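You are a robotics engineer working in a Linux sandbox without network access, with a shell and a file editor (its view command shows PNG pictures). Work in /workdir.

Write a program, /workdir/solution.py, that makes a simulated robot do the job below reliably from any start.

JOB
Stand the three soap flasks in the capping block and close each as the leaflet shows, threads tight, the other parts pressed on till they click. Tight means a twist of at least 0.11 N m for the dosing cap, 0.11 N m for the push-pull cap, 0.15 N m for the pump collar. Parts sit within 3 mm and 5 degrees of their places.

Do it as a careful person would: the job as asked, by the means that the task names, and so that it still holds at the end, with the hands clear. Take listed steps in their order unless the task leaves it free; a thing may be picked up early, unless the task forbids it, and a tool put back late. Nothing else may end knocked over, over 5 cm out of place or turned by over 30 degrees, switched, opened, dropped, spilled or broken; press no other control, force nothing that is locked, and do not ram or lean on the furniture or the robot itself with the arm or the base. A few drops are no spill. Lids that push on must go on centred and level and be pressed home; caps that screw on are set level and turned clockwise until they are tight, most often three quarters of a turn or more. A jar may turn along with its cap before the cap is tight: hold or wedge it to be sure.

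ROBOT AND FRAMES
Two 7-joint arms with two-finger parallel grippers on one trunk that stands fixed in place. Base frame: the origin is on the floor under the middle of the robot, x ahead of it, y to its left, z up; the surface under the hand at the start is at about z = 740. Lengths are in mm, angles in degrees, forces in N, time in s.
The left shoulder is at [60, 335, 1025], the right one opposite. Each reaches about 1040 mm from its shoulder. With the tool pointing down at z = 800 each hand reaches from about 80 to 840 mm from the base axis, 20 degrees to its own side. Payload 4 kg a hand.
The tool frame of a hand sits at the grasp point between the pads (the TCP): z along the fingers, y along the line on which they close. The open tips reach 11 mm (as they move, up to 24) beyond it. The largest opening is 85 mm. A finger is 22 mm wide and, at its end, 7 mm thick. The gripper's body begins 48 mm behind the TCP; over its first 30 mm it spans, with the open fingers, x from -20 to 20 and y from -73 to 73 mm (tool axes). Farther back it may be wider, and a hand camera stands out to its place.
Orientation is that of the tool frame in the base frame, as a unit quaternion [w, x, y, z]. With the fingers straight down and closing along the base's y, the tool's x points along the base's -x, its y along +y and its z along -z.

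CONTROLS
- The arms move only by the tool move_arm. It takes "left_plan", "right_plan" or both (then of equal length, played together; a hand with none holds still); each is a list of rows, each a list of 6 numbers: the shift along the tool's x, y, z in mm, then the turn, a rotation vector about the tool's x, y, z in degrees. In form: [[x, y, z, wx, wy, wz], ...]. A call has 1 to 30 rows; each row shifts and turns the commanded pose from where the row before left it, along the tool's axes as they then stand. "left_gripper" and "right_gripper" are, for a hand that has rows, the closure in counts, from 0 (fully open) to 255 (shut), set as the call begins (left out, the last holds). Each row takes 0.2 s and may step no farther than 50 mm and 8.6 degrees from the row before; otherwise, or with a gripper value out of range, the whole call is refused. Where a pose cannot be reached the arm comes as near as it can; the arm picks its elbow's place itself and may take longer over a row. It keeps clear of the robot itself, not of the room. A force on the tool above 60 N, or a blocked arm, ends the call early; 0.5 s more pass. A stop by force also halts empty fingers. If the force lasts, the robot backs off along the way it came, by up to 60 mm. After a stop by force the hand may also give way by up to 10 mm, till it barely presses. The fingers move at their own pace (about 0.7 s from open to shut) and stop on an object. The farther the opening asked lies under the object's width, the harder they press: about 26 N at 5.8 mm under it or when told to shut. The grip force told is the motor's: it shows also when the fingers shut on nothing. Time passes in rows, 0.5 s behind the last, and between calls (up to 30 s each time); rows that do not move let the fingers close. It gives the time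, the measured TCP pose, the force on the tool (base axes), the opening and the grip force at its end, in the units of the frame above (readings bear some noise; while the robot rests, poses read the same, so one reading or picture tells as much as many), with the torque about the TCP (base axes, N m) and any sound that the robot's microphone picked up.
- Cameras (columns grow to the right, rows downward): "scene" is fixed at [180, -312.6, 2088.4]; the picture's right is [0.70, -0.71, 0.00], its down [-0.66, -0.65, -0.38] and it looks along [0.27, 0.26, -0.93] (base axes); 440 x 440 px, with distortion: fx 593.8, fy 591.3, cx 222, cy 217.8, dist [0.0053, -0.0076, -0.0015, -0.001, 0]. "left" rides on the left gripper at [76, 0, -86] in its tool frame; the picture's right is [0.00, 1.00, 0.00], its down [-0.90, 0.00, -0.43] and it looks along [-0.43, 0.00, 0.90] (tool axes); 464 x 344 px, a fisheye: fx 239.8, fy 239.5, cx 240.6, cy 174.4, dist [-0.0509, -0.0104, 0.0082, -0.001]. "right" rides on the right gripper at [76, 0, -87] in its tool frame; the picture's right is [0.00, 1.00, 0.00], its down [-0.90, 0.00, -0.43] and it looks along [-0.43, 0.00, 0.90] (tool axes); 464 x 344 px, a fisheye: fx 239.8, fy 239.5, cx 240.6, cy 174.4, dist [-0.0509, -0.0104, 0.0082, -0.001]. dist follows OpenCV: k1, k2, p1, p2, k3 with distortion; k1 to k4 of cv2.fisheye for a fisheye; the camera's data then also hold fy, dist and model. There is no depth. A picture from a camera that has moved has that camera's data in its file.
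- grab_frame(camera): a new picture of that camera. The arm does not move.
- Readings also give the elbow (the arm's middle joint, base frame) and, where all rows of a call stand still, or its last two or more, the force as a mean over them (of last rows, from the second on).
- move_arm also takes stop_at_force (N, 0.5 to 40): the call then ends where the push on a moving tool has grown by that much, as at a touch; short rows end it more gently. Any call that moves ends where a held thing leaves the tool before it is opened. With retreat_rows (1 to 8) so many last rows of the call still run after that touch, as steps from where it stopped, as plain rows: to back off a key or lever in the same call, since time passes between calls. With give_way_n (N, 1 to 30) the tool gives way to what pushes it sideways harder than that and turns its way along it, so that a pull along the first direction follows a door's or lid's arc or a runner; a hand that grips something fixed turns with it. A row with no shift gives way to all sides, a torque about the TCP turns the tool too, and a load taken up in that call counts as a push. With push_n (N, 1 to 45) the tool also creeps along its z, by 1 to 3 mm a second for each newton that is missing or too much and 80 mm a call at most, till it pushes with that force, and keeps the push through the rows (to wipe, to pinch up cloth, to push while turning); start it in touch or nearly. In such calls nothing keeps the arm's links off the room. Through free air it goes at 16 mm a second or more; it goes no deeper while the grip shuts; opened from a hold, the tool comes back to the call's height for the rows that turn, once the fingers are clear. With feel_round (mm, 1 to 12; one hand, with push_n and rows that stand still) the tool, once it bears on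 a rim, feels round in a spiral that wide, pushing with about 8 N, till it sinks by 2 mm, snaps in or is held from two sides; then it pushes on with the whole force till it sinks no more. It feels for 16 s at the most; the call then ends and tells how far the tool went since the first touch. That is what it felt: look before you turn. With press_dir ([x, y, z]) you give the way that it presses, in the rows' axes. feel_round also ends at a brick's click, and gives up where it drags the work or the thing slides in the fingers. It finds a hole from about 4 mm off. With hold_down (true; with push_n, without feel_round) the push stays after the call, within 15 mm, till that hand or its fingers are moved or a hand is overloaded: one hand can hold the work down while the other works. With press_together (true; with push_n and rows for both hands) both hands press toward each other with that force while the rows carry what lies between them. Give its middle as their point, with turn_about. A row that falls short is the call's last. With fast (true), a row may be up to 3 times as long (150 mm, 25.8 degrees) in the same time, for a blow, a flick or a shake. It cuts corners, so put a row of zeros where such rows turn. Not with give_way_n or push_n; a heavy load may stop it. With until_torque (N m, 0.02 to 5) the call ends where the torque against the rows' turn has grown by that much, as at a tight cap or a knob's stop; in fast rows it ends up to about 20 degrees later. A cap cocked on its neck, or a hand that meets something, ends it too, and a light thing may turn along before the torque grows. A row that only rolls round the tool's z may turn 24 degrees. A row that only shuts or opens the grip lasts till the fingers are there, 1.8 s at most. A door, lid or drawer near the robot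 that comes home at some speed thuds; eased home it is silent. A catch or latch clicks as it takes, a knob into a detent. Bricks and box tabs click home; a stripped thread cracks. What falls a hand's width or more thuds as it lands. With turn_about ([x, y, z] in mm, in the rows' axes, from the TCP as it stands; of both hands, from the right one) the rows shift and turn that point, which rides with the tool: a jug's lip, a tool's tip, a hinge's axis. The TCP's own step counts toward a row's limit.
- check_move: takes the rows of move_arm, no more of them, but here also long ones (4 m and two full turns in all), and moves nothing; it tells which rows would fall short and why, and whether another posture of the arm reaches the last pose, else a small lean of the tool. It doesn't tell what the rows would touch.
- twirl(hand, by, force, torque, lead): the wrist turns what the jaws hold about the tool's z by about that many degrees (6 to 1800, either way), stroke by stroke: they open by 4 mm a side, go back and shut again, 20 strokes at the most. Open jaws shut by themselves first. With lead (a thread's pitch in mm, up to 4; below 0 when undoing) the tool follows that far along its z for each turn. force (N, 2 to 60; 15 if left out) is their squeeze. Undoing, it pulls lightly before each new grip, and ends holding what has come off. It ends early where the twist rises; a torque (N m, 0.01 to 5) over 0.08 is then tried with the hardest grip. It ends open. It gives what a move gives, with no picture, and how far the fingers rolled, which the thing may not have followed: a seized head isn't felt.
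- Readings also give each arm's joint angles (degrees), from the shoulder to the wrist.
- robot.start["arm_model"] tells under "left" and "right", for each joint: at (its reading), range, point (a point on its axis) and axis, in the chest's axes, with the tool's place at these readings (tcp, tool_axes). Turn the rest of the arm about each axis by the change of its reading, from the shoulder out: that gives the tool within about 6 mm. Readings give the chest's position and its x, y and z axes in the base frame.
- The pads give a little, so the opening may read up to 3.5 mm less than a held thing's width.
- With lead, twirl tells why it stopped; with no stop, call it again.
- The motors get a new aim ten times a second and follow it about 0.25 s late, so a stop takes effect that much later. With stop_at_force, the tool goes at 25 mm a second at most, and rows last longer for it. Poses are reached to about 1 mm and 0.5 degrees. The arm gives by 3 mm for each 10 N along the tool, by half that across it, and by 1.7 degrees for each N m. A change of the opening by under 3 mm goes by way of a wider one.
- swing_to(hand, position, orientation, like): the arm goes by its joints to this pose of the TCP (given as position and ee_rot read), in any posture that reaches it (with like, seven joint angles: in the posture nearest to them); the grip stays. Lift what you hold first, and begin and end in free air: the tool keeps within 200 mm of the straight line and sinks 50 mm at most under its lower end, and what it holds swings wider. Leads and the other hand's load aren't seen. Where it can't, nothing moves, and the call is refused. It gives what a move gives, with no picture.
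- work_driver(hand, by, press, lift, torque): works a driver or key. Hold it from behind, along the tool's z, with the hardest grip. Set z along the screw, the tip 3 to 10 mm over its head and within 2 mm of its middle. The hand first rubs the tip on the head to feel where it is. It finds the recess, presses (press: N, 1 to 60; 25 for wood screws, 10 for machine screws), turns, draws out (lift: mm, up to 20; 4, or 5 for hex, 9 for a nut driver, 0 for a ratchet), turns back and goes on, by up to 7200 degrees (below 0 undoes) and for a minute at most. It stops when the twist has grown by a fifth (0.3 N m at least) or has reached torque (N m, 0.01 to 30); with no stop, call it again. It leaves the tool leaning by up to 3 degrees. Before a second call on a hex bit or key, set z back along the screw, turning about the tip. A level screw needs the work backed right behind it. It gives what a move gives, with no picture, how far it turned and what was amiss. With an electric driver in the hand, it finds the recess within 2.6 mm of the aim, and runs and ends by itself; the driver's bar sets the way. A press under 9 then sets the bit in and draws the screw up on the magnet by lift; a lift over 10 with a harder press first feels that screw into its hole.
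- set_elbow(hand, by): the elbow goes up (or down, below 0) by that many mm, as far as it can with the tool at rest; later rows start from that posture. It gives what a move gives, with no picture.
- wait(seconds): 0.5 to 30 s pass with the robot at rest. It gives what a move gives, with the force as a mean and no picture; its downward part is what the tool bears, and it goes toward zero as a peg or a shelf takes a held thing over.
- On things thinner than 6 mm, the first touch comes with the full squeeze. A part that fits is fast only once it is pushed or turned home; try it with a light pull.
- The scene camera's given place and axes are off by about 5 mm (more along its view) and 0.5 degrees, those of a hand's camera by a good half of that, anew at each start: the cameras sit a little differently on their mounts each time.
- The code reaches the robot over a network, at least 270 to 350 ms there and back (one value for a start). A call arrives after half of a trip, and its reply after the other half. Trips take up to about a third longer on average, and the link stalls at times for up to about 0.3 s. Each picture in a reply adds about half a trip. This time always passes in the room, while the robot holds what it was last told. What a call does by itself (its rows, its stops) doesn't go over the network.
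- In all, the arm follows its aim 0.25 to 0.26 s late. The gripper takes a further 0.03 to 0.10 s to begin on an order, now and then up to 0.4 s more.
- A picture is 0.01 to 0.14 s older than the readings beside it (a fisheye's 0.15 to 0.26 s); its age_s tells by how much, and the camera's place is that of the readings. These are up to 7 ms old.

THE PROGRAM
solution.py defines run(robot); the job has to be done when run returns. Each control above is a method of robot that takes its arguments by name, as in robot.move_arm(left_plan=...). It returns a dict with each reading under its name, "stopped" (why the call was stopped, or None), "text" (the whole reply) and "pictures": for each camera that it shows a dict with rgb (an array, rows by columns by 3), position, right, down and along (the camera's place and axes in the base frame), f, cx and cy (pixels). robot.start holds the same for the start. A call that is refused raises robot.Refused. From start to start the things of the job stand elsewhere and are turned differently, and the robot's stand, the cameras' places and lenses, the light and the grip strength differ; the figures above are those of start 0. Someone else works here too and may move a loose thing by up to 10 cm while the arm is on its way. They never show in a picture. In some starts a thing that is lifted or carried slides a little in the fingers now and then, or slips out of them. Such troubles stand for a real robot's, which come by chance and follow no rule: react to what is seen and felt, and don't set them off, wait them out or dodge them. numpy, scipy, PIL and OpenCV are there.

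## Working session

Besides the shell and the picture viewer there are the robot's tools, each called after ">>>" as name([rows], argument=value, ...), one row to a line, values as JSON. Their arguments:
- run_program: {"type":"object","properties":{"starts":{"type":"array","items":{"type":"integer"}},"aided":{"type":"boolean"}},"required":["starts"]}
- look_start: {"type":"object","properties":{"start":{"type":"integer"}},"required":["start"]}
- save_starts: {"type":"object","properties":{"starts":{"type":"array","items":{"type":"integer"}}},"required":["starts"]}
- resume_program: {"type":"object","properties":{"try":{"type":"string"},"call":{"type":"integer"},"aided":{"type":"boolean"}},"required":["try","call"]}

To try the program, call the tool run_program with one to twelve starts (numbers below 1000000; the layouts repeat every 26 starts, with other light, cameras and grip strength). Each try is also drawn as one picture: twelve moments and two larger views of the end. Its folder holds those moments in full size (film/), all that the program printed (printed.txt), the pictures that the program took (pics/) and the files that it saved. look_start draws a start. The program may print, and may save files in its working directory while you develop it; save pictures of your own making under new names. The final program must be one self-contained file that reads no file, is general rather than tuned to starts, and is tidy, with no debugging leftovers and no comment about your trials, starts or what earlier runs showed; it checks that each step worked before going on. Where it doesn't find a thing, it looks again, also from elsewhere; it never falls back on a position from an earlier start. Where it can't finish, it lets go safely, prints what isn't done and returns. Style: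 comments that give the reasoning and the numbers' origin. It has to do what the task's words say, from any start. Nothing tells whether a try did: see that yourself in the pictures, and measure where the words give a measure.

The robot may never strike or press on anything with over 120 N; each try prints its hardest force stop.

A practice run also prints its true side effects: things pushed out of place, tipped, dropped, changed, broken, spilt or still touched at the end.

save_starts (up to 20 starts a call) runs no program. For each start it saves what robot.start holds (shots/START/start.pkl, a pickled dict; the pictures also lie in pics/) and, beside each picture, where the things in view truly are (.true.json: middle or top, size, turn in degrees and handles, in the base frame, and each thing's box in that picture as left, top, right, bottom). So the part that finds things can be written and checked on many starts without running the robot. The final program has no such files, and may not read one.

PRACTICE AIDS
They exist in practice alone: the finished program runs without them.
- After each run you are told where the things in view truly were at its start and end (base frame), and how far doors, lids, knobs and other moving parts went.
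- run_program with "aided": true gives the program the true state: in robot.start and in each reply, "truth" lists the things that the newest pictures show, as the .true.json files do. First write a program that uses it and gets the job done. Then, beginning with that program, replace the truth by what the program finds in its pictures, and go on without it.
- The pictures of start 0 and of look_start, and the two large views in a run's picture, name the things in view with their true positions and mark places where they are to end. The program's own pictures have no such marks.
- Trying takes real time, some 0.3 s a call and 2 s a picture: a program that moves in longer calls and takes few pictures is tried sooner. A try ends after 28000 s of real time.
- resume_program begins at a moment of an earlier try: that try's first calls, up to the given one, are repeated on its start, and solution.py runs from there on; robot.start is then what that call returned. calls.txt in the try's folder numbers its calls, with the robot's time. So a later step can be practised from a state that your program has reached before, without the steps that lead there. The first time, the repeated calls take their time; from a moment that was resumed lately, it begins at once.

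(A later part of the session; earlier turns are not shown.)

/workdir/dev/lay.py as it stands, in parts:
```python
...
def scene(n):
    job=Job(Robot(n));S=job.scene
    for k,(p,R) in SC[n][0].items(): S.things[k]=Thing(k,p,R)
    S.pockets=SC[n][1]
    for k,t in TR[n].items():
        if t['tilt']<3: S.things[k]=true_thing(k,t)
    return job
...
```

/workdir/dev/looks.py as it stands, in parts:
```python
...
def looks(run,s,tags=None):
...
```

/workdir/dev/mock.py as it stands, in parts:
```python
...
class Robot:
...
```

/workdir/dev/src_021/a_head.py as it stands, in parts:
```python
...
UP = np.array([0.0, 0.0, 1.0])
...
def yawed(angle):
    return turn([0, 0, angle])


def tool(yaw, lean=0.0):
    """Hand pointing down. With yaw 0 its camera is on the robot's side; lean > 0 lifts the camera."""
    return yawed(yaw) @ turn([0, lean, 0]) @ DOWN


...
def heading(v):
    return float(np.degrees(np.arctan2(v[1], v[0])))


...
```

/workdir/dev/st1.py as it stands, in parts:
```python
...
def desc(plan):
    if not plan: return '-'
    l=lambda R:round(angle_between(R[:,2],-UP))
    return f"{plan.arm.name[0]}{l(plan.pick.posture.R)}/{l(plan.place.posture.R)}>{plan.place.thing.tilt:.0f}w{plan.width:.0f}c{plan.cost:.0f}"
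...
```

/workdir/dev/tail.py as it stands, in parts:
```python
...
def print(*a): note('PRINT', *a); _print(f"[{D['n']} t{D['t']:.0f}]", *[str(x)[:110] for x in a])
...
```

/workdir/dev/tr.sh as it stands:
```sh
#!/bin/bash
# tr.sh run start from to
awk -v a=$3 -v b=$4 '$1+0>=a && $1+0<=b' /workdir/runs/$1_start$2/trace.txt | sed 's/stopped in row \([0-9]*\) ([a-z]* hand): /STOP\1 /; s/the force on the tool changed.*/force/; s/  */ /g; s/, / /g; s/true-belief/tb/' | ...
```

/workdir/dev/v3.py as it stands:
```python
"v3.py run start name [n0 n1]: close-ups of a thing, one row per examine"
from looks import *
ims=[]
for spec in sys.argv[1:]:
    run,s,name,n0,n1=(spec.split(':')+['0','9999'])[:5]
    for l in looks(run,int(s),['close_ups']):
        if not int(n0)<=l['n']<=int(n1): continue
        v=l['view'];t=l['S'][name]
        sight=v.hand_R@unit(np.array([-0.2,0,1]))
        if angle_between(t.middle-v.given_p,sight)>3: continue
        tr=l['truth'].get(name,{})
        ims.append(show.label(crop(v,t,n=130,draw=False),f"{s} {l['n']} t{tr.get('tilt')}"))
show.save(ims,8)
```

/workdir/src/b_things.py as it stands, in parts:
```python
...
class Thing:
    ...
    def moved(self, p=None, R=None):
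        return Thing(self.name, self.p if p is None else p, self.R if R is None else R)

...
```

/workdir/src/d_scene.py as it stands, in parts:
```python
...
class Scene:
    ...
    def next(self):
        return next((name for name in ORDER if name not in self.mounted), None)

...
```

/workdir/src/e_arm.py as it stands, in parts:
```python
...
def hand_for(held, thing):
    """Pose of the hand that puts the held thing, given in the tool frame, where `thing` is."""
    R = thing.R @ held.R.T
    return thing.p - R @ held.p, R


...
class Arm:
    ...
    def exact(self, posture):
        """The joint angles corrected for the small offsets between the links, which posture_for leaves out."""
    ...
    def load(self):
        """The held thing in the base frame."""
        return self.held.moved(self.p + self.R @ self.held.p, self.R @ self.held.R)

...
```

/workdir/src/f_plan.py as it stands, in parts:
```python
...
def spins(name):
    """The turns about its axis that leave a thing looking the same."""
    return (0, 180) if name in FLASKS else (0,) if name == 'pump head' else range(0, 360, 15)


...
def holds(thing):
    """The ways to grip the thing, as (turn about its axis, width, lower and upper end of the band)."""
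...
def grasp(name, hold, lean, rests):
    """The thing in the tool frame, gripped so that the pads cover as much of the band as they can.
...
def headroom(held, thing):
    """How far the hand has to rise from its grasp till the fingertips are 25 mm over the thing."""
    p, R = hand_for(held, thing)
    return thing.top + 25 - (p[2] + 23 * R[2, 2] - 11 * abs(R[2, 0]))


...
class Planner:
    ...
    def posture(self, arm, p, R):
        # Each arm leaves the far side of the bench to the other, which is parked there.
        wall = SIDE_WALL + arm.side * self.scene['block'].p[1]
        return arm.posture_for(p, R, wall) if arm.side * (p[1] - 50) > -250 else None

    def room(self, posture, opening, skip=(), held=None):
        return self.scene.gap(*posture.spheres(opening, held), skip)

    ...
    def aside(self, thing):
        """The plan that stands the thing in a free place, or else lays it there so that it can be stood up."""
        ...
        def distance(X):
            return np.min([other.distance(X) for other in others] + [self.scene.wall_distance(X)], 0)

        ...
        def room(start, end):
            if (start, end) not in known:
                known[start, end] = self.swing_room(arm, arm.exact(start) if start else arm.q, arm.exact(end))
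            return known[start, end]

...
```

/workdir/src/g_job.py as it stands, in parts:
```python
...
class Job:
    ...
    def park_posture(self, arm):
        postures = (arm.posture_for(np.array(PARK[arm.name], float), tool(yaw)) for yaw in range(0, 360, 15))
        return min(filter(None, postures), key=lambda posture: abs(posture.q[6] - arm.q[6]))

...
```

>>> run_program(starts=[1,3,10,13,14,17,18,23,4,7,8,16], aided=true)

```text
start 1: the program ran to its end; ended at 6545 s after 2274 calls; force stops 0; side effects: none; picture: runs/027_start1/film.png
truly, at the start (base frame, mm): laundry soap flask middle [536.0, 127.0, 800.0], turned -78.0 degrees; dish soap flask middle [575.0, 355.0, 800.0], turned 50.0 degrees; hand soap flask middle [666.0, 433.0, 800.0], turned -94.0 degrees; pump body middle [751.0, -259.0, 811.0], turned -90.0 degrees; pouring insert middle [826.0, -198.0, 753.0], turned 120.0 degrees; dosing cap middle [533.0, -300.0, 760.0], turned -23.0 degrees; push-pull cap middle [683.0, -111.0, 768.0], turned -151.0 degrees; push-pull nozzle middle [720.0, -40.0, 749.0], turned -130.0 degrees; dust cover middle [780.0, -329.0, 754.0], turned 174.0 degrees; pump collar middle [537.0, 7.0, 749.0], turned -115.0 degrees; pump head middle [462.0, 62.0, 752.0], turned -125.0 degrees; closure board middle [683.0, -197.0, 789.0], turned -90.0 degrees
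truly, at the end (base frame, mm): laundry soap flask middle [659.0, 185.0, 808.0], turned -90.0 degrees; dish soap flask middle [660.0, 100.0, 808.0], turned 90.0 degrees; hand soap flask middle [661.0, 16.0, 808.0], turned -90.0 degrees; pump body middle [410.0, -343.0, 811.0], turned -78.0 degrees; dosing cap middle [659.0, 185.0, 874.0], turned -140.0 degrees; push-pull cap middle [660.0, 100.0, 871.0], turned -13.0 degrees; push-pull nozzle middle [660.0, 100.0, 885.0], turned -100.0 degrees; dust cover middle [804.0, -349.0, 754.0], turned 3.0 degrees; pump collar middle [537.0, 7.0, 749.0], turned -115.0 degrees; pump head middle [462.0, 62.0, 752.0], turned -125.0 degrees; closure board middle [329.0, -298.0, 789.0], turned -77.0 degrees
[422 t1126] dust cover: the dust cover could not be gripped as it has to be
[491 t1302] dust cover: the hand has run into something
[823 t2238] dust cover: the dust cover could not be gripped as it has to be
[1144 t3178] dust cover: the dust cover could not be gripped as it has to be
[1460 t4097] dust cover: the dust cover could not be gripped as it has to be
[1808 t5157] dust cover: the dust cover could not be gripped as it has to be
[2133 t6116] dust cover: the dust cover could not be gripped as it has to be
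[2272 t6536] dust cover: nowhere to be seen: pump
[2274 t6545] Not done: dust cover, pump, collar, pump head.

start 3: the program ran to its end; ended at 2856 s after 1068 calls; force stops 0; side effects: none; picture: runs/027_start3/film.png
truly, at the start (base frame, mm): laundry soap flask middle [598.0, 317.0, 800.0], turned 62.0 degrees; dish soap flask middle [606.0, 217.0, 800.0], turned -32.0 degrees; hand soap flask middle [550.0, -37.0, 800.0], turned -91.0 degrees; pump body middle [751.0, -359.0, 811.0], turned -90.0 degrees; pouring insert middle [545.0, -354.0, 753.0], turned -146.0 degrees; dosing cap middle [836.0, -314.0, 757.0], turned 83.0 degrees; push-pull cap middle [649.0, -293.0, 768.0], turned -105.0 degrees; push-pull nozzle middle [601.0, -79.0, 749.0], turned -126.0 degrees; dust cover middle [502.0, -177.0, 754.0], turned 75.0 degrees; pump collar middle [593.0, -475.0, 749.0], turned -101.0 degrees; pump head middle [445.0, -90.0, 752.0], turned 110.0 degrees; closure board middle [683.0, -297.0, 789.0], turned -90.0 degrees; closure leaflet middle [816.0, 69.0, 873.0], turned -88.0 degrees
truly, at the end (base frame, mm): laundry soap flask middle [660.0, 84.0, 808.0], turned 89.0 degrees; dish soap flask middle [661.0, 1.0, 808.0], turned -90.0 degrees; hand soap flask middle [661.0, -84.0, 808.0], turned -91.0 degrees; pump body middle [765.0, -398.0, 811.0], turned -84.0 degrees; pouring insert middle [660.0, 84.0, 873.0], turned -16.0 degrees; dosing cap middle [833.0, -313.0, 757.0], turned 83.0 degrees; push-pull cap middle [670.0, -323.0, 768.0], turned -110.0 degrees; push-pull nozzle middle [601.0, -79.0, 749.0], turned -126.0 degrees; dust cover middle [502.0, -177.0, 754.0], turned 75.0 degrees; pump collar middle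 [593.0, -475.0, 749.0], turned -101.0 degrees; pump head middle [445.0, -90.0, 752.0], turned 110.0 degrees; closure board middle [703.0, -331.0, 789.0], turned -95.0 degrees
[290 t730] dosing cap: the dosing cap could not be gripped as it has to be
[330 t845] dosing cap: the hand has run into something
[370 t941] dosing cap: the hand has run into something
[509 t1317] dosing cap: nowhere to be seen: pump
[649 t1702] dosing cap: nowhere to be seen: pump
[789 t2086] dosing cap: nowhere to be seen: pump
[929 t2471] dosing cap: nowhere to be seen: pump
[1067 t2852] dosing cap: nowhere to be seen: pump
[1068 t2856] Not done: dosing cap, push-pull cap, nozzle, dust cover, pump, collar, pump head.

start 10: the program ran to its end; ended at 1069 s after 398 calls; force stops 0; side effects: none; picture: runs/027_start10/film.png
truly, at the start (base frame, mm): laundry soap flask middle [673.0, 282.0, 800.0], turned 150.0 degrees; dish soap flask middle [714.0, 545.0, 800.0], turned 98.0 degrees; hand soap flask middle [552.0, 65.0, 800.0], turned -40.0 degrees; pump body middle [715.0, -304.0, 811.0], turned -89.0 degrees; pouring insert middle [507.0, -175.0, 751.0], turned 143.0 degrees; dosing cap middle [531.0, -1.0, 760.0], turned -177.0 degrees; push-pull cap middle [633.0, -190.0, 768.0], turned -105.0 degrees; push-pull nozzle middle [733.0, 61.0, 749.0], turned -60.0 degrees; dust cover middle [752.0, -98.0, 754.0], turned 144.0 degrees; pump collar middle [642.0, -426.0, 749.0], turned 88.0 degrees; pump head middle [628.0, -333.0, 762.0], turned 97.0 degrees; closure board middle [646.0, -243.0, 789.0], turned -89.0 degrees
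truly, at the end (base frame, mm): laundry soap flask middle [660.0, 134.0, 808.0], turned 89.0 degrees; dish soap flask middle [661.0, 50.0, 808.0], turned 89.0 degrees; hand soap flask middle [660.0, -34.0, 808.0], turned -90.0 degrees; pump body middle [660.0, -34.0, 841.0], turned -63.0 degrees; dosing cap middle [660.0, 134.0, 874.0], turned 19.0 degrees; push-pull cap middle [661.0, 50.0, 871.0], turned 37.0 degrees; push-pull nozzle middle [661.0, 50.0, 885.0], turned -93.0 degrees; dust cover middle [661.0, 50.0, 886.0], turned 158.0 degrees; pump collar middle [660.0, -34.0, 864.0], turned -100.0 degrees; pump head middle [651.0, -34.0, 899.0], turned -91.0 degrees; closure board middle [646.0, -243.0, 789.0], turned -89.0 degrees
[51 t192] blue flask: the nozzle is not where it was
[158 t490] insert: the robot refused a swing (it found no way there; nothing moved)
[398 t1069] The three flasks stand in the block and are closed.

start 13: the program ran to its end; ended at 1784 s after 653 calls; force stops 0; side effects: none; picture: runs/027_start13/film.png
truly, at the start (base frame, mm): laundry soap flask middle [704.0, 407.0, 800.0], turned -171.0 degrees; dish soap flask middle [648.0, 519.0, 800.0], turned -113.0 degrees; hand soap flask middle [516.0, 289.0, 800.0], turned 82.0 degrees; pump body middle [768.0, -291.0, 811.0], turned -87.0 degrees; pouring insert middle [554.0, -19.0, 753.0], turned -97.0 degrees; dosing cap middle [682.0, -216.0, 770.0], turned -179.0 degrees; push-pull cap middle [768.0, 93.0, 758.0], turned -170.0 degrees; push-pull nozzle middle [790.0, -326.0, 759.0], turned -128.0 degrees; dust cover middle [500.0, 71.0, 754.0], turned -98.0 degrees; pump collar middle [583.0, 50.0, 749.0], turned -63.0 degrees; pump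 head middle [501.0, -156.0, 752.0], turned -137.0 degrees; closure board middle [697.0, -232.0, 789.0], turned -87.0 degrees
truly, at the end (base frame, mm): laundry soap flask middle [660.0, 185.0, 808.0], turned -90.0 degrees; dish soap flask middle [660.0, 99.0, 808.0], turned -90.0 degrees; hand soap flask middle [660.0, 15.0, 808.0], turned 90.0 degrees; pump body middle [660.0, 15.0, 841.0], turned -67.0 degrees; dosing cap middle [660.0, 185.0, 874.0], turned -7.0 degrees; push-pull cap middle [660.0, 99.0, 871.0], turned -44.0 degrees; dust cover middle [660.0, 99.0, 886.0], turned -100.0 degrees; pump collar middle [660.0, 15.0, 864.0], turned 121.0 degrees; pump head middle [650.0, 15.0, 902.0], turned -89.0 degrees
[66 t221] blue flask: the blue flask slipped out of the fingers
[125 t404] blue flask: the blue flask slipped out of the fingers
[194 t629] blue flask: the blue flask slipped out of the fingers
[332 t999] insert: the insert slipped out of the fingers
[393 t1157] insert: the robot refused a swing (it found no way there; nothing moved)
[653 t1784] The three flasks stand in the block and are closed.

start 14: the program ran to its end; ended at 1235 s after 452 calls; force stops 0; side effects: none; picture: runs/027_start14/film.png
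truly, at the start (base frame, mm): laundry soap flask middle [664.0, 362.0, 800.0], turned 1.0 degrees; dish soap flask middle [571.0, 335.0, 800.0], turned 30.0 degrees; hand soap flask middle [420.0, 517.0, 800.0], turned 54.0 degrees; pump body middle [701.0, -259.0, 811.0], turned -90.0 degrees; pouring insert middle [504.0, -139.0, 753.0], turned -42.0 degrees; dosing cap middle [480.0, 158.0, 760.0], turned 130.0 degrees; push-pull cap middle [622.0, -45.0, 761.0], turned 142.0 degrees; push-pull nozzle middle [529.0, -192.0, 759.0], turned -26.0 degrees; dust cover middle [716.0, 22.0, 754.0], turned -126.0 degrees; pump collar middle [801.0, -172.0, 749.0], turned -113.0 degrees; pump head middle [671.0, -126.0, 762.0], turned 32.0 degrees; closure board middle [633.0, -197.0, 789.0], turned -90.0 degrees
truly, at the end (base frame, mm): laundry soap flask middle [609.0, 185.0, 808.0], turned 90.0 degrees; dish soap flask middle [610.0, 99.0, 808.0], turned 90.0 degrees; hand soap flask middle [610.0, 15.0, 808.0], turned 90.0 degrees; pump body middle [610.0, 15.0, 841.0], turned -45.0 degrees; dosing cap middle [609.0, 185.0, 874.0], turned -56.0 degrees; push-pull cap middle [610.0, 99.0, 871.0], turned -5.0 degrees; dust cover middle [610.0, 99.0, 886.0], turned -118.0 degrees; pump collar middle [610.0, 15.0, 864.0], turned 81.0 degrees; pump head middle [601.0, 15.0, 899.0], turned -90.0 degrees; closure board middle [633.0, -197.0, 789.0], turned -90.0 degrees
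[85 t282] blue flask: the blue flask slipped out of the fingers
[130 t422] blue flask: the blue flask slid so far that the fingers hold it by another part
[191 t594] pink flask: the pink flask slid so far that the fingers hold it by another part
[192 t595] pink flask: the pink flask slipped out of the fingers
[221 t676] pink flask: the pink flask slid so far that the fingers hold it by another part
[224 t683] pink flask: the hand has run into something
[452 t1235] The three flasks stand in the block and are closed.

start 17: the program ran to its end; ended at 1734 s after 596 calls; force stops 0; side effects: cl cup on the floor; picture: runs/027_start17/film.png
truly, at the start (base frame, mm): laundry soap flask middle [571.0, 321.0, 800.0], turned -86.0 degrees; dish soap flask middle [739.0, 331.0, 800.0], turned -47.0 degrees; hand soap flask middle [704.0, 148.0, 800.0], turned -36.0 degrees; pump body middle [698.0, -368.0, 811.0], turned -65.0 degrees; pouring insert middle [523.0, 88.0, 753.0], turned -38.0 degrees; dosing cap middle [497.0, -130.0, 760.0], turned -24.0 degrees; push-pull cap middle [829.0, -257.0, 758.0], turned -157.0 degrees; push-pull nozzle middle [529.0, -475.0, 748.0], turned -66.0 degrees; dust cover middle [564.0, -254.0, 764.0], turned 126.0 degrees; pump collar middle [748.0, -356.0, 754.0], turned -69.0 degrees; pump head middle [743.0, -29.0, 752.0], turned -166.0 degrees; closure board middle [610.0, -341.0, 789.0], turned -65.0 degrees
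truly, at the end (base frame, mm): laundry soap flask middle [661.0, 84.0, 808.0], turned -90.0 degrees; dish soap flask middle [660.0, -1.0, 808.0], turned -91.0 degrees; hand soap flask middle [660.0, -85.0, 808.0], turned -90.0 degrees; pump body middle [698.0, -368.0, 811.0], turned -65.0 degrees; pouring insert middle [661.0, 84.0, 873.0], turned -23.0 degrees; dosing cap middle [318.0, 519.0, 17.0], turned -72.0 degrees; push-pull cap middle [829.0, -257.0, 758.0], turned -157.0 degrees; push-pull nozzle middle [529.0, -475.0, 748.0], turned -66.0 degrees; dust cover middle [564.0, -254.0, 764.0], turned 126.0 degrees; pump collar middle [748.0, -356.0, 754.0], turned -69.0 degrees; pump head middle [469.0, -39.0, 752.0], turned -99.0 degrees; closure board middle [610.0, -341.0, 789.0], turned -65.0 degrees
[130 t396] pink flask: the pink flask is not where it was
[185 t548] insert: the insert is not where it was
[231 t657] dosing cap: the dosing cap slipped out of the fingers
[284 t819] dosing cap: nowhere to be seen: dosing cap
[336 t971] dosing cap: nowhere to be seen: dosing cap
[388 t1122] dosing cap: nowhere to be seen: dosing cap
[440 t1276] dosing cap: nowhere to be seen: dosing cap
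[492 t1429] dosing cap: nowhere to be seen: dosing cap
[544 t1582] dosing cap: nowhere to be seen: dosing cap
[596 t1734] dosing cap: nowhere to be seen: dosing cap
[596 t1734] Not done: dosing cap, push-pull cap, nozzle, dust cover, pump, collar, pump head.

start 18: the program ran to its end; ended at 4484 s after 1739 calls; force stops 0; side effects: none; picture: runs/027_start18/film.png
truly, at the start (base frame, mm): laundry soap flask middle [560.0, 263.0, 800.0], turned -35.0 degrees; dish soap flask middle [691.0, 344.0, 800.0], turned -132.0 degrees; hand soap flask middle [508.0, 70.0, 800.0], turned -121.0 degrees; pump body middle [751.0, -309.0, 811.0], turned -90.0 degrees; pouring insert middle [728.0, -13.0, 753.0], turned 162.0 degrees; dosing cap middle [688.0, -391.0, 757.0], turned 13.0 degrees; push-pull cap middle [617.0, -344.0, 768.0], turned 60.0 degrees; push-pull nozzle middle [735.0, -63.0, 749.0], turned 179.0 degrees; dust cover middle [505.0, 6.0, 754.0], turned -158.0 degrees; pump collar middle [400.0, -58.0, 749.0], turned -60.0 degrees; pump head middle [919.0, -333.0, 752.0], turned 176.0 degrees; closure board middle [683.0, -247.0, 789.0], turned -90.0 degrees
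truly, at the end (base frame, mm): laundry soap flask middle [660.0, 134.0, 808.0], turned -90.0 degrees; dish soap flask middle [660.0, 51.0, 808.0], turned -90.0 degrees; hand soap flask middle [660.0, -34.0, 808.0], turned -92.0 degrees; pump body middle [751.0, -309.0, 811.0], turned -90.0 degrees; pouring insert middle [660.0, 134.0, 873.0], turned 172.0 degrees; dosing cap middle [686.0, -392.0, 757.0], turned 9.0 degrees; push-pull cap middle [617.0, -344.0, 768.0], turned 60.0 degrees; push-pull nozzle middle [481.0, -60.0, 749.0], turned -166.0 degrees; dust cover middle [505.0, 6.0, 754.0], turned -158.0 degrees; pump collar middle [400.0, -58.0, 749.0], turned -60.0 degrees; pump head middle [919.0, -333.0, 752.0], turned 176.0 degrees; closure board middle [683.0, -247.0, 789.0], turned -90.0 degrees
[50 t186] blue flask: the insert is not where it was
[307 t860] dosing cap: the dosing cap could not be gripped as it has to be
[519 t1366] dosing cap: the dosing cap could not be gripped as it has to be
[729 t1875] dosing cap: the dosing cap could not be gripped as it has to be
[931 t2362] dosing cap: the dosing cap could not be gripped as it has to be
[1135 t2899] dosing cap: the dosing cap could not be gripped as it has to be
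[1335 t3388] dosing cap: the dosing cap could not be gripped as it has to be
[1533 t3903] dosing cap: the dosing cap could not be gripped as it has to be
[1737 t4477] dosing cap: the dosing cap could not be gripped as it has to be
[1739 t4484] Not done: dosing cap, push-pull cap, nozzle, dust cover, pump, collar, pump head.

start 23: the program ran to its end; ended at 5941 s after 2171 calls; force stops 0; side effects: none; picture: runs/027_start23/film.png
truly, at the start (base frame, mm): laundry soap flask middle [751.0, 296.0, 800.0], turned -18.0 degrees; dish soap flask middle [494.0, 260.0, 800.0], turned -104.0 degrees; hand soap flask middle [734.0, 216.0, 800.0], turned 121.0 degrees; pump body middle [782.0, -407.0, 811.0], turned -109.0 degrees; pouring insert middle [541.0, -316.0, 753.0], turned 1.0 degrees; dosing cap middle [744.0, -175.0, 757.0], turned 158.0 degrees; push-pull cap middle [526.0, -58.0, 758.0], turned -130.0 degrees; push-pull nozzle middle [759.0, -127.0, 749.0], turned -79.0 degrees; dust cover middle [481.0, -332.0, 754.0], turned 25.0 degrees; pump collar middle [552.0, -217.0, 749.0], turned -40.0 degrees; pump head middle [656.0, -288.0, 762.0], turned -113.0 degrees; closure board middle [738.0, -326.0, 789.0], turned -109.0 degrees
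truly, at the end (base frame, mm): laundry soap flask middle [660.0, 84.0, 808.0], turned -90.0 degrees; dish soap flask middle [660.0, 0.0, 808.0], turned -91.0 degrees; hand soap flask middle [660.0, -84.0, 808.0], turned 90.0 degrees; pump body middle [782.0, -407.0, 811.0], turned -109.0 degrees; pouring insert middle [660.0, 84.0, 873.0], turned 49.0 degrees; dosing cap middle [746.0, -174.0, 757.0], turned 162.0 degrees; push-pull cap middle [526.0, -58.0, 758.0], turned -130.0 degrees; push-pull nozzle middle [479.0, -121.0, 749.0], turned -85.0 degrees; dust cover middle [481.0, -332.0, 754.0], turned 25.0 degrees; pump collar middle [552.0, -217.0, 749.0], turned -40.0 degrees; pump head middle [656.0, -288.0, 762.0], turned -113.0 degrees
[842 t2253] dosing cap: the dosing cap could not be gripped as it has to be
[1035 t2774] dosing cap: the dosing cap could not be gripped as it has to be
[1223 t3283] dosing cap: the dosing cap could not be gripped as it has to be
[1410 t3791] dosing cap: the dosing cap could not be gripped as it has to be
[1598 t4321] dosing cap: the dosing cap could not be gripped as it has to be
[1793 t4864] dosing cap: the dosing cap could not be gripped as it has to be
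[1980 t5400] dosing cap: the dosing cap could not be gripped as it has to be
[2169 t5934] dosing cap: the dosing cap could not be gripped as it has to be
[2171 t5941] Not done: dosing cap, push-pull cap, nozzle, dust cover, pump, collar, pump head.

start 4: the program ran to its end; ended at 721 s after 292 calls; force stops 0; side effects: none; picture: runs/027_start4/film.png
truly, at the start (base frame, mm): laundry soap flask middle [691.0, 201.0, 800.0], turned -111.0 degrees; dish soap flask middle [629.0, 404.0, 800.0], turned -145.0 degrees; hand soap flask middle [587.0, 129.0, 800.0], turned 122.0 degrees; pump body middle [794.0, -385.0, 811.0], turned -94.0 degrees; pouring insert middle [616.0, 33.0, 753.0], turned 45.0 degrees; dosing cap middle [796.0, -113.0, 760.0], turned 96.0 degrees; push-pull cap middle [531.0, -295.0, 758.0], turned 177.0 degrees; push-pull nozzle middle [524.0, -23.0, 749.0], turned 117.0 degrees; dust cover middle [753.0, -257.0, 764.0], turned 179.0 degrees; pump collar middle [888.0, -263.0, 749.0], turned -76.0 degrees; pump head middle [682.0, -284.0, 762.0], turned -89.0 degrees; closure board middle [731.0, -318.0, 789.0], turned -94.0 degrees
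truly, at the end (base frame, mm): laundry soap flask middle [711.0, 86.0, 808.0], turned 90.0 degrees; dish soap flask middle [711.0, 0.0, 808.0], turned 89.0 degrees; hand soap flask middle [710.0, -85.0, 808.0], turned 90.0 degrees; pump body middle [710.0, -86.0, 841.0], turned -69.0 degrees; dosing cap middle [711.0, 86.0, 874.0], turned -47.0 degrees; push-pull cap middle [711.0, 0.0, 871.0], turned -5.0 degrees; push-pull nozzle middle [711.0, 0.0, 885.0], turned 128.0 degrees; dust cover middle [711.0, 0.0, 886.0], turned -174.0 degrees; pump collar middle [710.0, -85.0, 864.0], turned 111.0 degrees; pump head middle [700.0, -86.0, 899.0], turned -90.0 degrees
[292 t721] The three flasks stand in the block and are closed.

start 7: the program ran to its end; ended at 735 s after 286 calls; force stops 0; side effects: none; picture: runs/027_start7/film.png
truly, at the start (base frame, mm): laundry soap flask middle [670.0, 291.0, 800.0], turned -74.0 degrees; dish soap flask middle [518.0, 162.0, 800.0], turned 177.0 degrees; hand soap flask middle [674.0, 401.0, 800.0], turned 179.0 degrees; pump body middle [751.0, -359.0, 811.0], turned -90.0 degrees; pouring insert middle [702.0, -286.0, 763.0], turned 34.0 degrees; dosing cap middle [837.0, -266.0, 760.0], turned 93.0 degrees; push-pull cap middle [529.0, 47.0, 758.0], turned -120.0 degrees; push-pull nozzle middle [481.0, -322.0, 749.0], turned -137.0 degrees; dust cover middle [849.0, -332.0, 754.0], turned 27.0 degrees; pump collar middle [769.0, -103.0, 749.0], turned -167.0 degrees; pump head middle [513.0, -251.0, 752.0], turned 27.0 degrees; closure board middle [683.0, -297.0, 789.0], turned -90.0 degrees
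truly, at the end (base frame, mm): laundry soap flask middle [661.0, 85.0, 808.0], turned -90.0 degrees; dish soap flask middle [660.0, -1.0, 808.0], turned 89.0 degrees; hand soap flask middle [660.0, -86.0, 808.0], turned 90.0 degrees; pump body middle [660.0, -86.0, 841.0], turned -62.0 degrees; dosing cap middle [661.0, 85.0, 874.0], turned -53.0 degrees; push-pull cap middle [660.0, -1.0, 871.0], turned 53.0 degrees; push-pull nozzle middle [660.0, -1.0, 885.0], turned -71.0 degrees; dust cover middle [660.0, -1.0, 886.0], turned 54.0 degrees; pump collar middle [660.0, -86.0, 864.0], turned 4.0 degrees; pump head middle [650.0, -86.0, 899.0], turned -90.0 degrees; closure board middle [683.0, -297.0, 789.0], turned -90.0 degrees
[286 t734] The three flasks stand in the block and are closed.

start 8: the program ran to its end; ended at 891 s after 351 calls; force stops 0; side effects: none; picture: runs/027_start8/film.png
truly, at the start (base frame, mm): laundry soap flask middle [550.0, 255.0, 800.0], turned -136.0 degrees; dish soap flask middle [516.0, 489.0, 800.0], turned 129.0 degrees; hand soap flask middle [719.0, 423.0, 800.0], turned 44.0 degrees; pump body middle [751.0, -259.0, 811.0], turned -90.0 degrees; pouring insert middle [634.0, -70.0, 753.0], turned -35.0 degrees; dosing cap middle [572.0, 154.0, 760.0], turned -61.0 degrees; push-pull cap middle [447.0, 126.0, 758.0], turned -118.0 degrees; push-pull nozzle middle [742.0, 104.0, 749.0], turned -49.0 degrees; dust cover middle [662.0, -188.0, 764.0], turned -71.0 degrees; pump collar middle [846.0, -138.0, 749.0], turned 98.0 degrees; pump head middle [520.0, -307.0, 752.0], turned 3.0 degrees; closure board middle [683.0, -197.0, 789.0], turned -90.0 degrees
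truly, at the end (base frame, mm): laundry soap flask middle [660.0, 185.0, 808.0], turned -91.0 degrees; dish soap flask middle [661.0, 101.0, 808.0], turned 91.0 degrees; hand soap flask middle [661.0, 16.0, 808.0], turned 89.0 degrees; pump body middle [661.0, 16.0, 841.0], turned -58.0 degrees; dosing cap middle [660.0, 185.0, 874.0], turned 123.0 degrees; push-pull cap middle [661.0, 101.0, 871.0], turned 2.0 degrees; dust cover middle [661.0, 101.0, 886.0], turned 3.0 degrees; pump collar middle [661.0, 16.0, 864.0], turned -84.0 degrees; pump head middle [651.0, 16.0, 899.0], turned -90.0 degrees
[56 t160] green flask: the green flask slipped out of the fingers
[100 t291] pink flask: the pink flask slipped out of the fingers
[351 t891] The three flasks stand in the block and are closed.

start 16: the program ran to its end; ended at 997 s after 375 calls; force stops 0; side effects: none; picture: runs/027_start16/film.png
truly, at the start (base frame, mm): laundry soap flask middle [577.0, 447.0, 800.0], turned -153.0 degrees; dish soap flask middle [485.0, 349.0, 800.0], turned 5.0 degrees; hand soap flask middle [435.0, 127.0, 800.0], turned -14.0 degrees; pump body middle [623.0, -277.0, 811.0], turned -95.0 degrees; pouring insert middle [538.0, -11.0, 753.0], turned 166.0 degrees; dosing cap middle [666.0, 99.0, 760.0], turned 171.0 degrees; push-pull cap middle [522.0, -63.0, 758.0], turned -80.0 degrees; push-pull nozzle middle [401.0, 44.0, 749.0], turned -25.0 degrees; dust cover middle [885.0, -178.0, 754.0], turned -17.0 degrees; pump collar middle [770.0, -179.0, 749.0], turned -7.0 degrees; pump head middle [556.0, -138.0, 762.0], turned -131.0 degrees; closure board middle [561.0, -209.0, 789.0], turned -95.0 degrees; closure leaflet middle [845.0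, 202.0, 873.0], turned -99.0 degrees
truly, at the end (base frame, mm): laundry soap flask middle [610.0, 185.0, 808.0], turned -90.0 degrees; dish soap flask middle [611.0, 100.0, 808.0], turned -90.0 degrees; hand soap flask middle [611.0, 16.0, 808.0], turned -92.0 degrees; pump body middle [611.0, 15.0, 841.0], turned -63.0 degrees; dosing cap middle [610.0, 185.0, 874.0], turned -3.0 degrees; push-pull cap middle [611.0, 100.0, 871.0], turned 118.0 degrees; push-pull nozzle middle [611.0, 100.0, 885.0], turned -20.0 degrees; dust cover middle [611.0, 100.0, 886.0], turned 13.0 degrees; pump collar middle [611.0, 16.0, 864.0], turned -175.0 degrees; pump head middle [601.0, 16.0, 899.0], turned -91.0 degrees; closure board middle [561.0, -209.0, 789.0], turned -96.0 degrees
[74 t228] blue flask: the blue flask slipped out of the fingers
[157 t470] dosing cap: the dosing cap is not where it was
[375 t997] The three flasks stand in the block and are closed.
```

```bash
cd /workdir/dev; for s in 18 23 3 1; do echo == $s; ./tr.sh 027 $s 0 520 190 | grep -v ' \. ' | grep -v TORQUE | grep -v TWIST | awk '/MOUNT (dosing cap|dust cover)/{f=1} f' | grep -v 'LOOK close' | grep -v TRACK | head -9; done; ./tr.sh 027 18 150 200 150 | head -60
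```

```text
== 18
146 t464 == MOUNT dosing cap
307 t860 PRINT dosing cap: the dosing cap could not be gripped as it has to be
343 t957 == MOUNT dosing cap
487 t1293 REFUSED swing_to it found no way there; nothing moved
519 t1366 PRINT dosing cap: the dosing cap could not be gripped as it has to be
== 23
== 3
100 t270 == MOUNT dosing cap
290 t730 PRINT dosing cap: the dosing cap could not be gripped as it has to be
328 t836 == MOUNT dosing cap
330 t845 PRINT dosing cap: the hand has run into something
368 t933 == MOUNT dosing cap
370 t941 PRINT dosing cap: the hand has run into something
509 t1317 PRINT dosing cap: nowhere to be seen: pump
== 1
126 t346 == MOUNT dosing cap
126 t346 PICK dosing cap right lean 24/24 cost 11 open 50 from [ 532.8 -300.2 740. ] tilt 0 to [659.5 185.3 854. ] held [-10.3 0. 33.7]
131 t356 LOOK sight dosing cap tb [ 0.2 0.2 -0. ] tool [ 0. -0.3 0. ] tilt 0 yaw -23.0 foot 740.0
165 t452 == MOUNT push-pull cap
165 t452 PICK push-pull cap left lean 24/24 cost 7 open 44 from [ 682.7 -110.4 750. ] tilt 0 to [659.5 99.3 853. ] held [-10.6 0. 27.4]
169 t460 LOOK sight push-pull cap tb [ 0.3 -0.6 -0. ] tool [0.6 0.2 0.2] tilt 0 yaw -151.0 foot 750.0
205 t550 == MOUNT nozzle
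205 t550 PICK nozzle left lean 0/0 cost 3 open 32 from [ 480. -120. 740.] tilt 0 to [659.5 99.3 876. ] held [ 0. 0. 28.]
209 t556 LOOK sight nozzle tb [ 0. -1. 0.] tool [ 0.9 0.4 -0. ] tilt 0 yaw -132.0 foot 740.0
150 t479 . sw r fingertips_on<drag 0 [692.5 -390.2 814.7] e [-0.3 -0.2 0.7] F [-0.2 0.3 0.3] Tz -0.02 w 0.1 17.3 
151 t482 . mo r bear_down<fingertips_on 12 [693.0 -390.3 798.8] e [ 0.2 -0.3 6.8] F [0.2 0.5 0.5] Tz 0.02 w 0.1 17.2 STOP11 force
152 t483 . mo r drag<make_room 2 [695.5 -389.8 799.2] e [0.5 0.5 0.4] F [-0.9 1.0 5.8] Tz -0.03 w 0.1 17.1 
153 t485 . mo r rise<drag 3 [694.8 -389.8 840.5] e [-0.7 0. -3.7] F [0.5 0.1 0.8] Tz 0.02 w 0.1 17.0 
154 t487 . mo r set_opening<close_ups 1 [694.8 -389.7 840.4] e [-0.7 0.1 -3.8] F [0.0 0.4 -0.1] Tz 0.0 w 85.1 0.1 
155 t488 . sw r travel<close_ups 0 [694.9 -389.8 899.5] e [ 0.1 -0.1 -0.5] F [-0.8 0.2 0.4] Tz -0.01 w 85.1 0.0 
156 t492 . sw r travel<close_ups 0 [674.0 -333.5 878.5] e [-0.3 0.3 0. ] F [0.4 1.0 -0.4] Tz -0.04 w 85.1 0.0 
157 t492 LOOK close_ups dosing cap tb [-3.4 -1. -1. ] tool [ 0.6 -3.5 0.8] tilt 89 yaw 9.0 foot 734.0
158 t494 . mo r set_opening<close_ups 1 [673.9 -333.6 878.3] e [-0.4 0.2 -0.2] F [-0.2 -0.7 -0.3] Tz 0.03 w 85.1 0.1 
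159 t495 . sw r travel<close_ups 0 [674.1 -333.1 900.3] e [0.2 0.5 0.3] F [0.8 -0.2 -0.8] Tz -0.02 w 85.1 0.2 
160 t503 . sw r travel<close_ups 0 [633.1 -405.1 878.4] e [-0. 0. -0.1] F [0.1 0.6 -0.5] Tz -0.01 w 85.1 0.0 
161 t503 LOOK close_ups dosing cap tb [-3.4 -1. -1. ] tool [ 3.3 -0.1 -1.5] tilt 89 yaw 9.0 foot 734.0
162 t504 . mo r set_opening<close_ups 1 [633.3 -404.9 878.5] e [0.2 0.2 0. ] F [-0.6 0.8 0.3] Tz -0.02 w 85.1 0.1 
163 t510 . sw r travel<close_ups 0 [689.0 -380.5 891.1] e [-0.4 -0.3 -0.4] F [-0.5 -1.1 -1.1] Tz 0.0 w 85.1 0.0 
164 t510 LOOK close_ups dosing cap tb [-3.4 -1. -1. ] tool [1.1 3.4 0.8] tilt 89 yaw 9.0 foot 734.0
165 t511 . mo r set_opening<close_ups 1 [689.0 -380.3 891.3] e [-0.4 -0.1 -0.2] F [0.0 -0.1 0.3] Tz 0.0 w 85.1 0.0 
166 t513 . sw r travel<close_ups 0 [678.1 -347.7 884.1] e [ 0.1 -0.2 -0.3] F [0.4 0.6 -0.5] Tz -0.02 w 85.1 0.0 
167 t513 LOOK close_ups dosing cap tb [-3.4 -1. -1. ] tool [-0. 3.5 1. ] tilt 89 yaw 9.0 foot 734.0
168 t522 . mo r set_opening<fingertips_on 1 [678.0 -347.3 884.1] e [ 0. 0.2 -0.3] F [-0.7 -0.2 -0.5] Tz 0.04 w 0.0 18.1 
169 t523 . sw r travel<fingertips_on 0 [691.1 -390.2 823.8] e [ 0.4 -0.2 -0.2] F [0.0 -0.4 0.4] Tz 0.04 w 0.0 17.8 
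170 t524 . sw r fingertips_on<drag 0 [691.1 -390.1 814.2] e [ 0.4 -0.1 0.2] F [0.1 0.7 -0.4] Tz -0.02 w 0.0 18.1 
171 t528 . mo r bear_down<fingertips_on 12 [691.1 -389.9 798.5] e [0.4 0.1 6.5] F [-0.4 0.4 0.6] Tz 0.01 w 0.0 17.3 STOP12 force
172 t529 . mo r drag<make_room 2 [693.9 -389.6 798.1] e [ 0.8 0.3 -0.4] F [0.4 0.3 3.8] Tz 0.03 w 0.0 17.6 
173 t530 . mo r rise<drag 3 [692.6 -390.0 839.2] e [-1.3 -0.4 -3.9] F [0.0 0.1 -0.5] Tz 0.0 w 0.0 18.1 
174 t532 . mo r set_opening<close_ups 1 [692.8 -390.1 839.7] e [-1.1 -0.5 -3.4] F [1.3 0.3 -0.2] Tz 0.0 w 84.8 0.0 
175 t534 . sw r travel<close_ups 0 [692.7 -390.3 900.4] e [-0.1 -0.2 0.4] F [-0.4 0.1 0.2] Tz 0.03 w 84.8 0.0 
176 t542 . sw r travel<close_ups 0 [672.3 -333.8 878.0] e [ 0.1 -0. -0.5] F [-0.4 0.6 1.3] Tz -0.02 w 84.8 0.0 
177 t542 LOOK close_ups dosing cap tb [ 0.7 -1. -1. ] tool [-0.2 0.4 1.5] tilt 90 yaw 13.0 foot 737.0
178 t544 . mo r set_opening<close_ups 1 [672.3 -333.9 878.4] e [ 0.1 -0.1 -0.1] F [0.8 0.4 0.2] Tz 0.0 w 84.8 0.1 
179 t545 . sw r travel<close_ups 0 [671.9 -333.9 899.6] e [-0.4 0. -0.4] F [0.0 0.5 -0.1] Tz 0.08 w 84.8 0.0 
180 t553 . sw r travel<close_ups 0 [631.0 -405.2 878.3] e [-0.1 -0.1 -0.2] F [0.5 0.7 -0.3] Tz -0.04 w 84.8 0.1 
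181 t553 LOOK close_ups dosing cap tb [ 0.7 -1. -1. ] tool [ 0.3 -1.1 1. ] tilt 90 yaw 13.0 foot 737.0
182 t555 . mo r set_opening<close_ups 1 [631.0 -405.1 878.4] e [-0.1 -0. -0.1] F [-0.9 -0.5 -0.3] Tz 0.0 w 84.8 0.0 
183 t560 . sw r travel<close_ups 0 [686.8 -380.6 891.6] e [-0.5 -0.4 0.1] F [0.4 0.3 -0.7] Tz 0.04 w 84.8 0.2 
184 t560 LOOK close_ups dosing cap tb [ 0.7 -1. -1. ] tool [ 1.2 -0.7 0.8] tilt 90 yaw 13.0 foot 737.0
185 t561 . mo r set_opening<close_ups 1 [687.0 -380.0 891.6] e [-0.3 0.2 0.1] F [0.3 0.1 0.6] Tz -0.02 w 84.8 0.0 
186 t563 . sw r travel<close_ups 0 [675.9 -347.7 884.5] e [-0. -0.2 0.1] F [0.5 -0.5 0.4] Tz -0.02 w 84.8 0.1 
187 t563 LOOK close_ups dosing cap tb [ 0.7 -1. -1. ] tool [ 1.1 -0.4 1.1] tilt 90 yaw 13.0 foot 737.0
188 t572 . mo r set_opening<fingertips_on 1 [675.9 -347.7 884.2] e [-0. -0.2 -0.2] F [-0.5 0.5 0.7] Tz 0.0 w 0.2 18.1 
189 t574 . sw r travel<fingertips_on 0 [693.1 -389.4 824.1] e [0.3 0.7 0.1] F [0.5 1.1 0.2] Tz -0.04 w 0.2 17.4 
190 t575 . sw r fingertips_on<drag 0 [692.9 -390.0 813.6] e [ 0.1 0.1 -0.4] F [0.5 -1.1 -0.8] Tz 0.0 w 0.2 17.9 
191 t578 . mo r bear_down<fingertips_on 12 [693.1 -389.4 798.4] e [0.3 0.7 6.4] F [-0.9 0.4 0.6] Tz -0.01 w 0.2 17.7 STOP12 force
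192 t580 . mo r drag<make_room 2 [695.3 -389.3 798.1] e [ 0.2 0.1 -0.3] F [0.2 0.9 4.2] Tz 0.01 w 0.2 17.9 
193 t581 . mo r rise<drag 3 [694.2 -389.4 840.0] e [-1.1 -0.1 -3.1] F [0.1 0.4 1.0] Tz 0.0 w 0.2 17.3 
194 t583 . mo r set_opening<close_ups 1 [694.3 -389.4 839.7] e [-1. -0.1 -3.4] F [0.3 0.0 -0.1] Tz -0.01 w 85.5 0.0 
195 t585 . sw r travel<close_ups 0 [693.9 -389.2 900.5] e [-0.4 0.2 0.5] F [1.2 -0.2 0.9] Tz -0.01 w 85.5 0.0 
196 t593 . sw r travel<close_ups 0 [674.3 -334.3 878.7] e [-0. -0.5 0.2] F [0.9 -0.4 0.3] Tz 0.0 w 85.5 0.1 
197 t593 LOOK close_ups dosing cap tb [-3.4 -0.9 -1. ] tool [ 0.6 -3.5 0.8] tilt 89 yaw 9.0 foot 734.0
198 t595 . mo r set_opening<close_ups 1 [674.3 -334.4 878.6] e [-0. -0.6 0.1] F [0.6 0.4 -0.5] Tz 0.01 w 85.5 0.1 
199 t596 . sw r travel<close_ups 0 [674.5 -334.1 900.3] e [0.2 0.3 0.3] F [-0.1 -0.1 0.4] Tz -0.02 w 85.5 0.1 
200 t604 . sw r travel<close_ups 0 [632.9 -405.3 878.7] e [-0.3 -0.1 0.2] F [-0.4 0.0 0.3] Tz -0.01 w 85.5 0.0 
```

```bash
cd /workdir/dev; python v3.py '027:18:dosing cap:0:50' '027:23:dosing cap:0:50' '027:3:dosing cap:0:50' '027:1:dust cover:0:50'
```

```text
(no output)
```

View /workdir/dev/a.png

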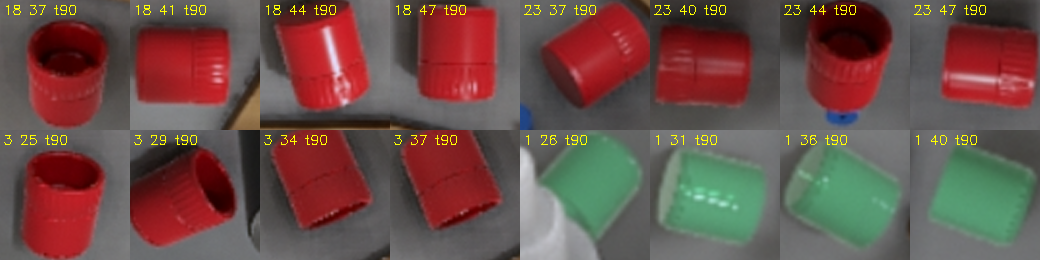

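```bash
cd /workdir/dev; cat > rp.py <<'E'
"replay the planner on a logged scene"
from st1 import *
def logged(run,s,n):
    L=pickle.load(open(f'/workdir/runs/{run}_start{s}/looks.pkl','rb'));l=next(l for l in L if l['n']>=n)
    job=Job(Robot(s%26));S=job.scene;S.mounted=l['mounted'];S.pockets=l['pockets']
    for k,(p,R,m) in l['scene'].items(): S.things[k]=Thing(k,p,R);S[k].match=m
    for arm in job.arms: arm.q=arm.exact(job.park_posture(arm));arm.parked=True
    return job
E
cat > t5.py <<'E'
from rp import *
for s,n,name in((18,140,'dosing cap'),(23,140,'dosing cap'),(3,90,'dosing cap'),(1,215,'dust cover')):
    job=logged('027',s,n);P=job.planner;t=job.scene[name]
    print(s,t.middle,t.tilt,heading(t.R[:,2]),t.bottom,'board',job.scene['board'].distance(t.middle),desc(P.aside(t)))
    level=heading(t.R[2]);starts=[t.moved(R=t.R@yawed(level+sp)) for sp in spins(name)]
    for lean in (46,56,72,90,108,130):
        held,length=grasp(name,holds(t)[0],lean,[(min(starts,key=lambda x:x.R[2]@tool(0,lean)[:,2]),t.bottom+2)])
        out=[]
        for st in starts:
            if held is None: break
            p,R=hand_for(held,st)
            if abs(R[2,1])<.1 and R[2,2]<0:
                for arm in job.arms:
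                    po=P.posture(arm,p,R);ab=P.posture(arm,p+UP*headroom(held,st),R)
                    out.append((arm.name[0],po and round(po.q[6]),ab and round(ab.q[6]),po and round(P.room(po,holds(t)[0][1]+4,[name]),1)))
        print('   ',lean,length,out)
E
python t5.py
```

```text
18 [ 687.4 -390.   758. ] 90.00000000000001 -77.38710612627716 740.0 board 43.931196566261164 -
    46 27 [('l', None, None, None), ('r', None, None, None)]
    56 24 [('l', None, None, None), ('r', -51, -54, np.float64(-89.4))]
    72 21 [('l', None, None, None), ('r', -53, -55, np.float64(-12.1))]
    90 20 [('l', None, None, None), ('r', -64, -65, np.float64(9.6))]
    108 21 [('l', None, None, None), ('r', -86, -84, np.float64(6.7))]
    130 26 [('l', None, None, None), ('r', -116, -111, np.float64(-9.7))]
23 [ 746.2 -174.3  758. ] 90.0 68.94642379992696 740.0 board 46.03716748776241 -
    46 27 [('l', None, None, None), ('r', None, None, None)]
    56 24 [('l', None, None, None), ('r', None, None, None)]
    72 21 [('l', None, None, None), ('r', None, None, None)]
    90 20 [('l', None, None, None), ('r', 59, 58, np.float64(9.6))]
    108 21 [('l', None, None, None), ('r', 78, 76, np.float64(15.9))]
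    130 26 [('l', None, None, None), ('r', 113, 107, np.float64(16.9))]
3 [ 836.9 -314.3  758. ] 90.0 -6.764684373309799 740.0 board 48.83619393297078 -
    46 27 [('l', None, None, None), ('r', None, None, None)]
    56 24 [('l', None, None, None), ('r', None, None, None)]
    72 21 [('l', None, None, None), ('r', None, None, None)]
    90 20 [('l', None, None, None), ('r', None, None, None)]
    108 21 [('l', None, None, None), ('r', -6, -6, np.float64(15.5))]
    130 26 [('l', None, None, None), ('r', 56, 35, np.float64(-9.3))]
1 [ 780.  -326.8  753.8] 90.0 87.53455856535908 740.0 board 29.818955457767153 -
    46 22 [('l', None, None, None), ('r', None, None, None)]
    56 22 [('l', None, None, None), ('r', None, None, None)]
    72 21 [('l', None, None, None), ('r', None, None, None)]
    90 20 [('l', None, None, None), ('r', None, None, None)]
    108 21 [('l', None, None, None), ('r', None, None, None)]
    130 21 [('l', None, None, None), ('r', None, None, None)]
```

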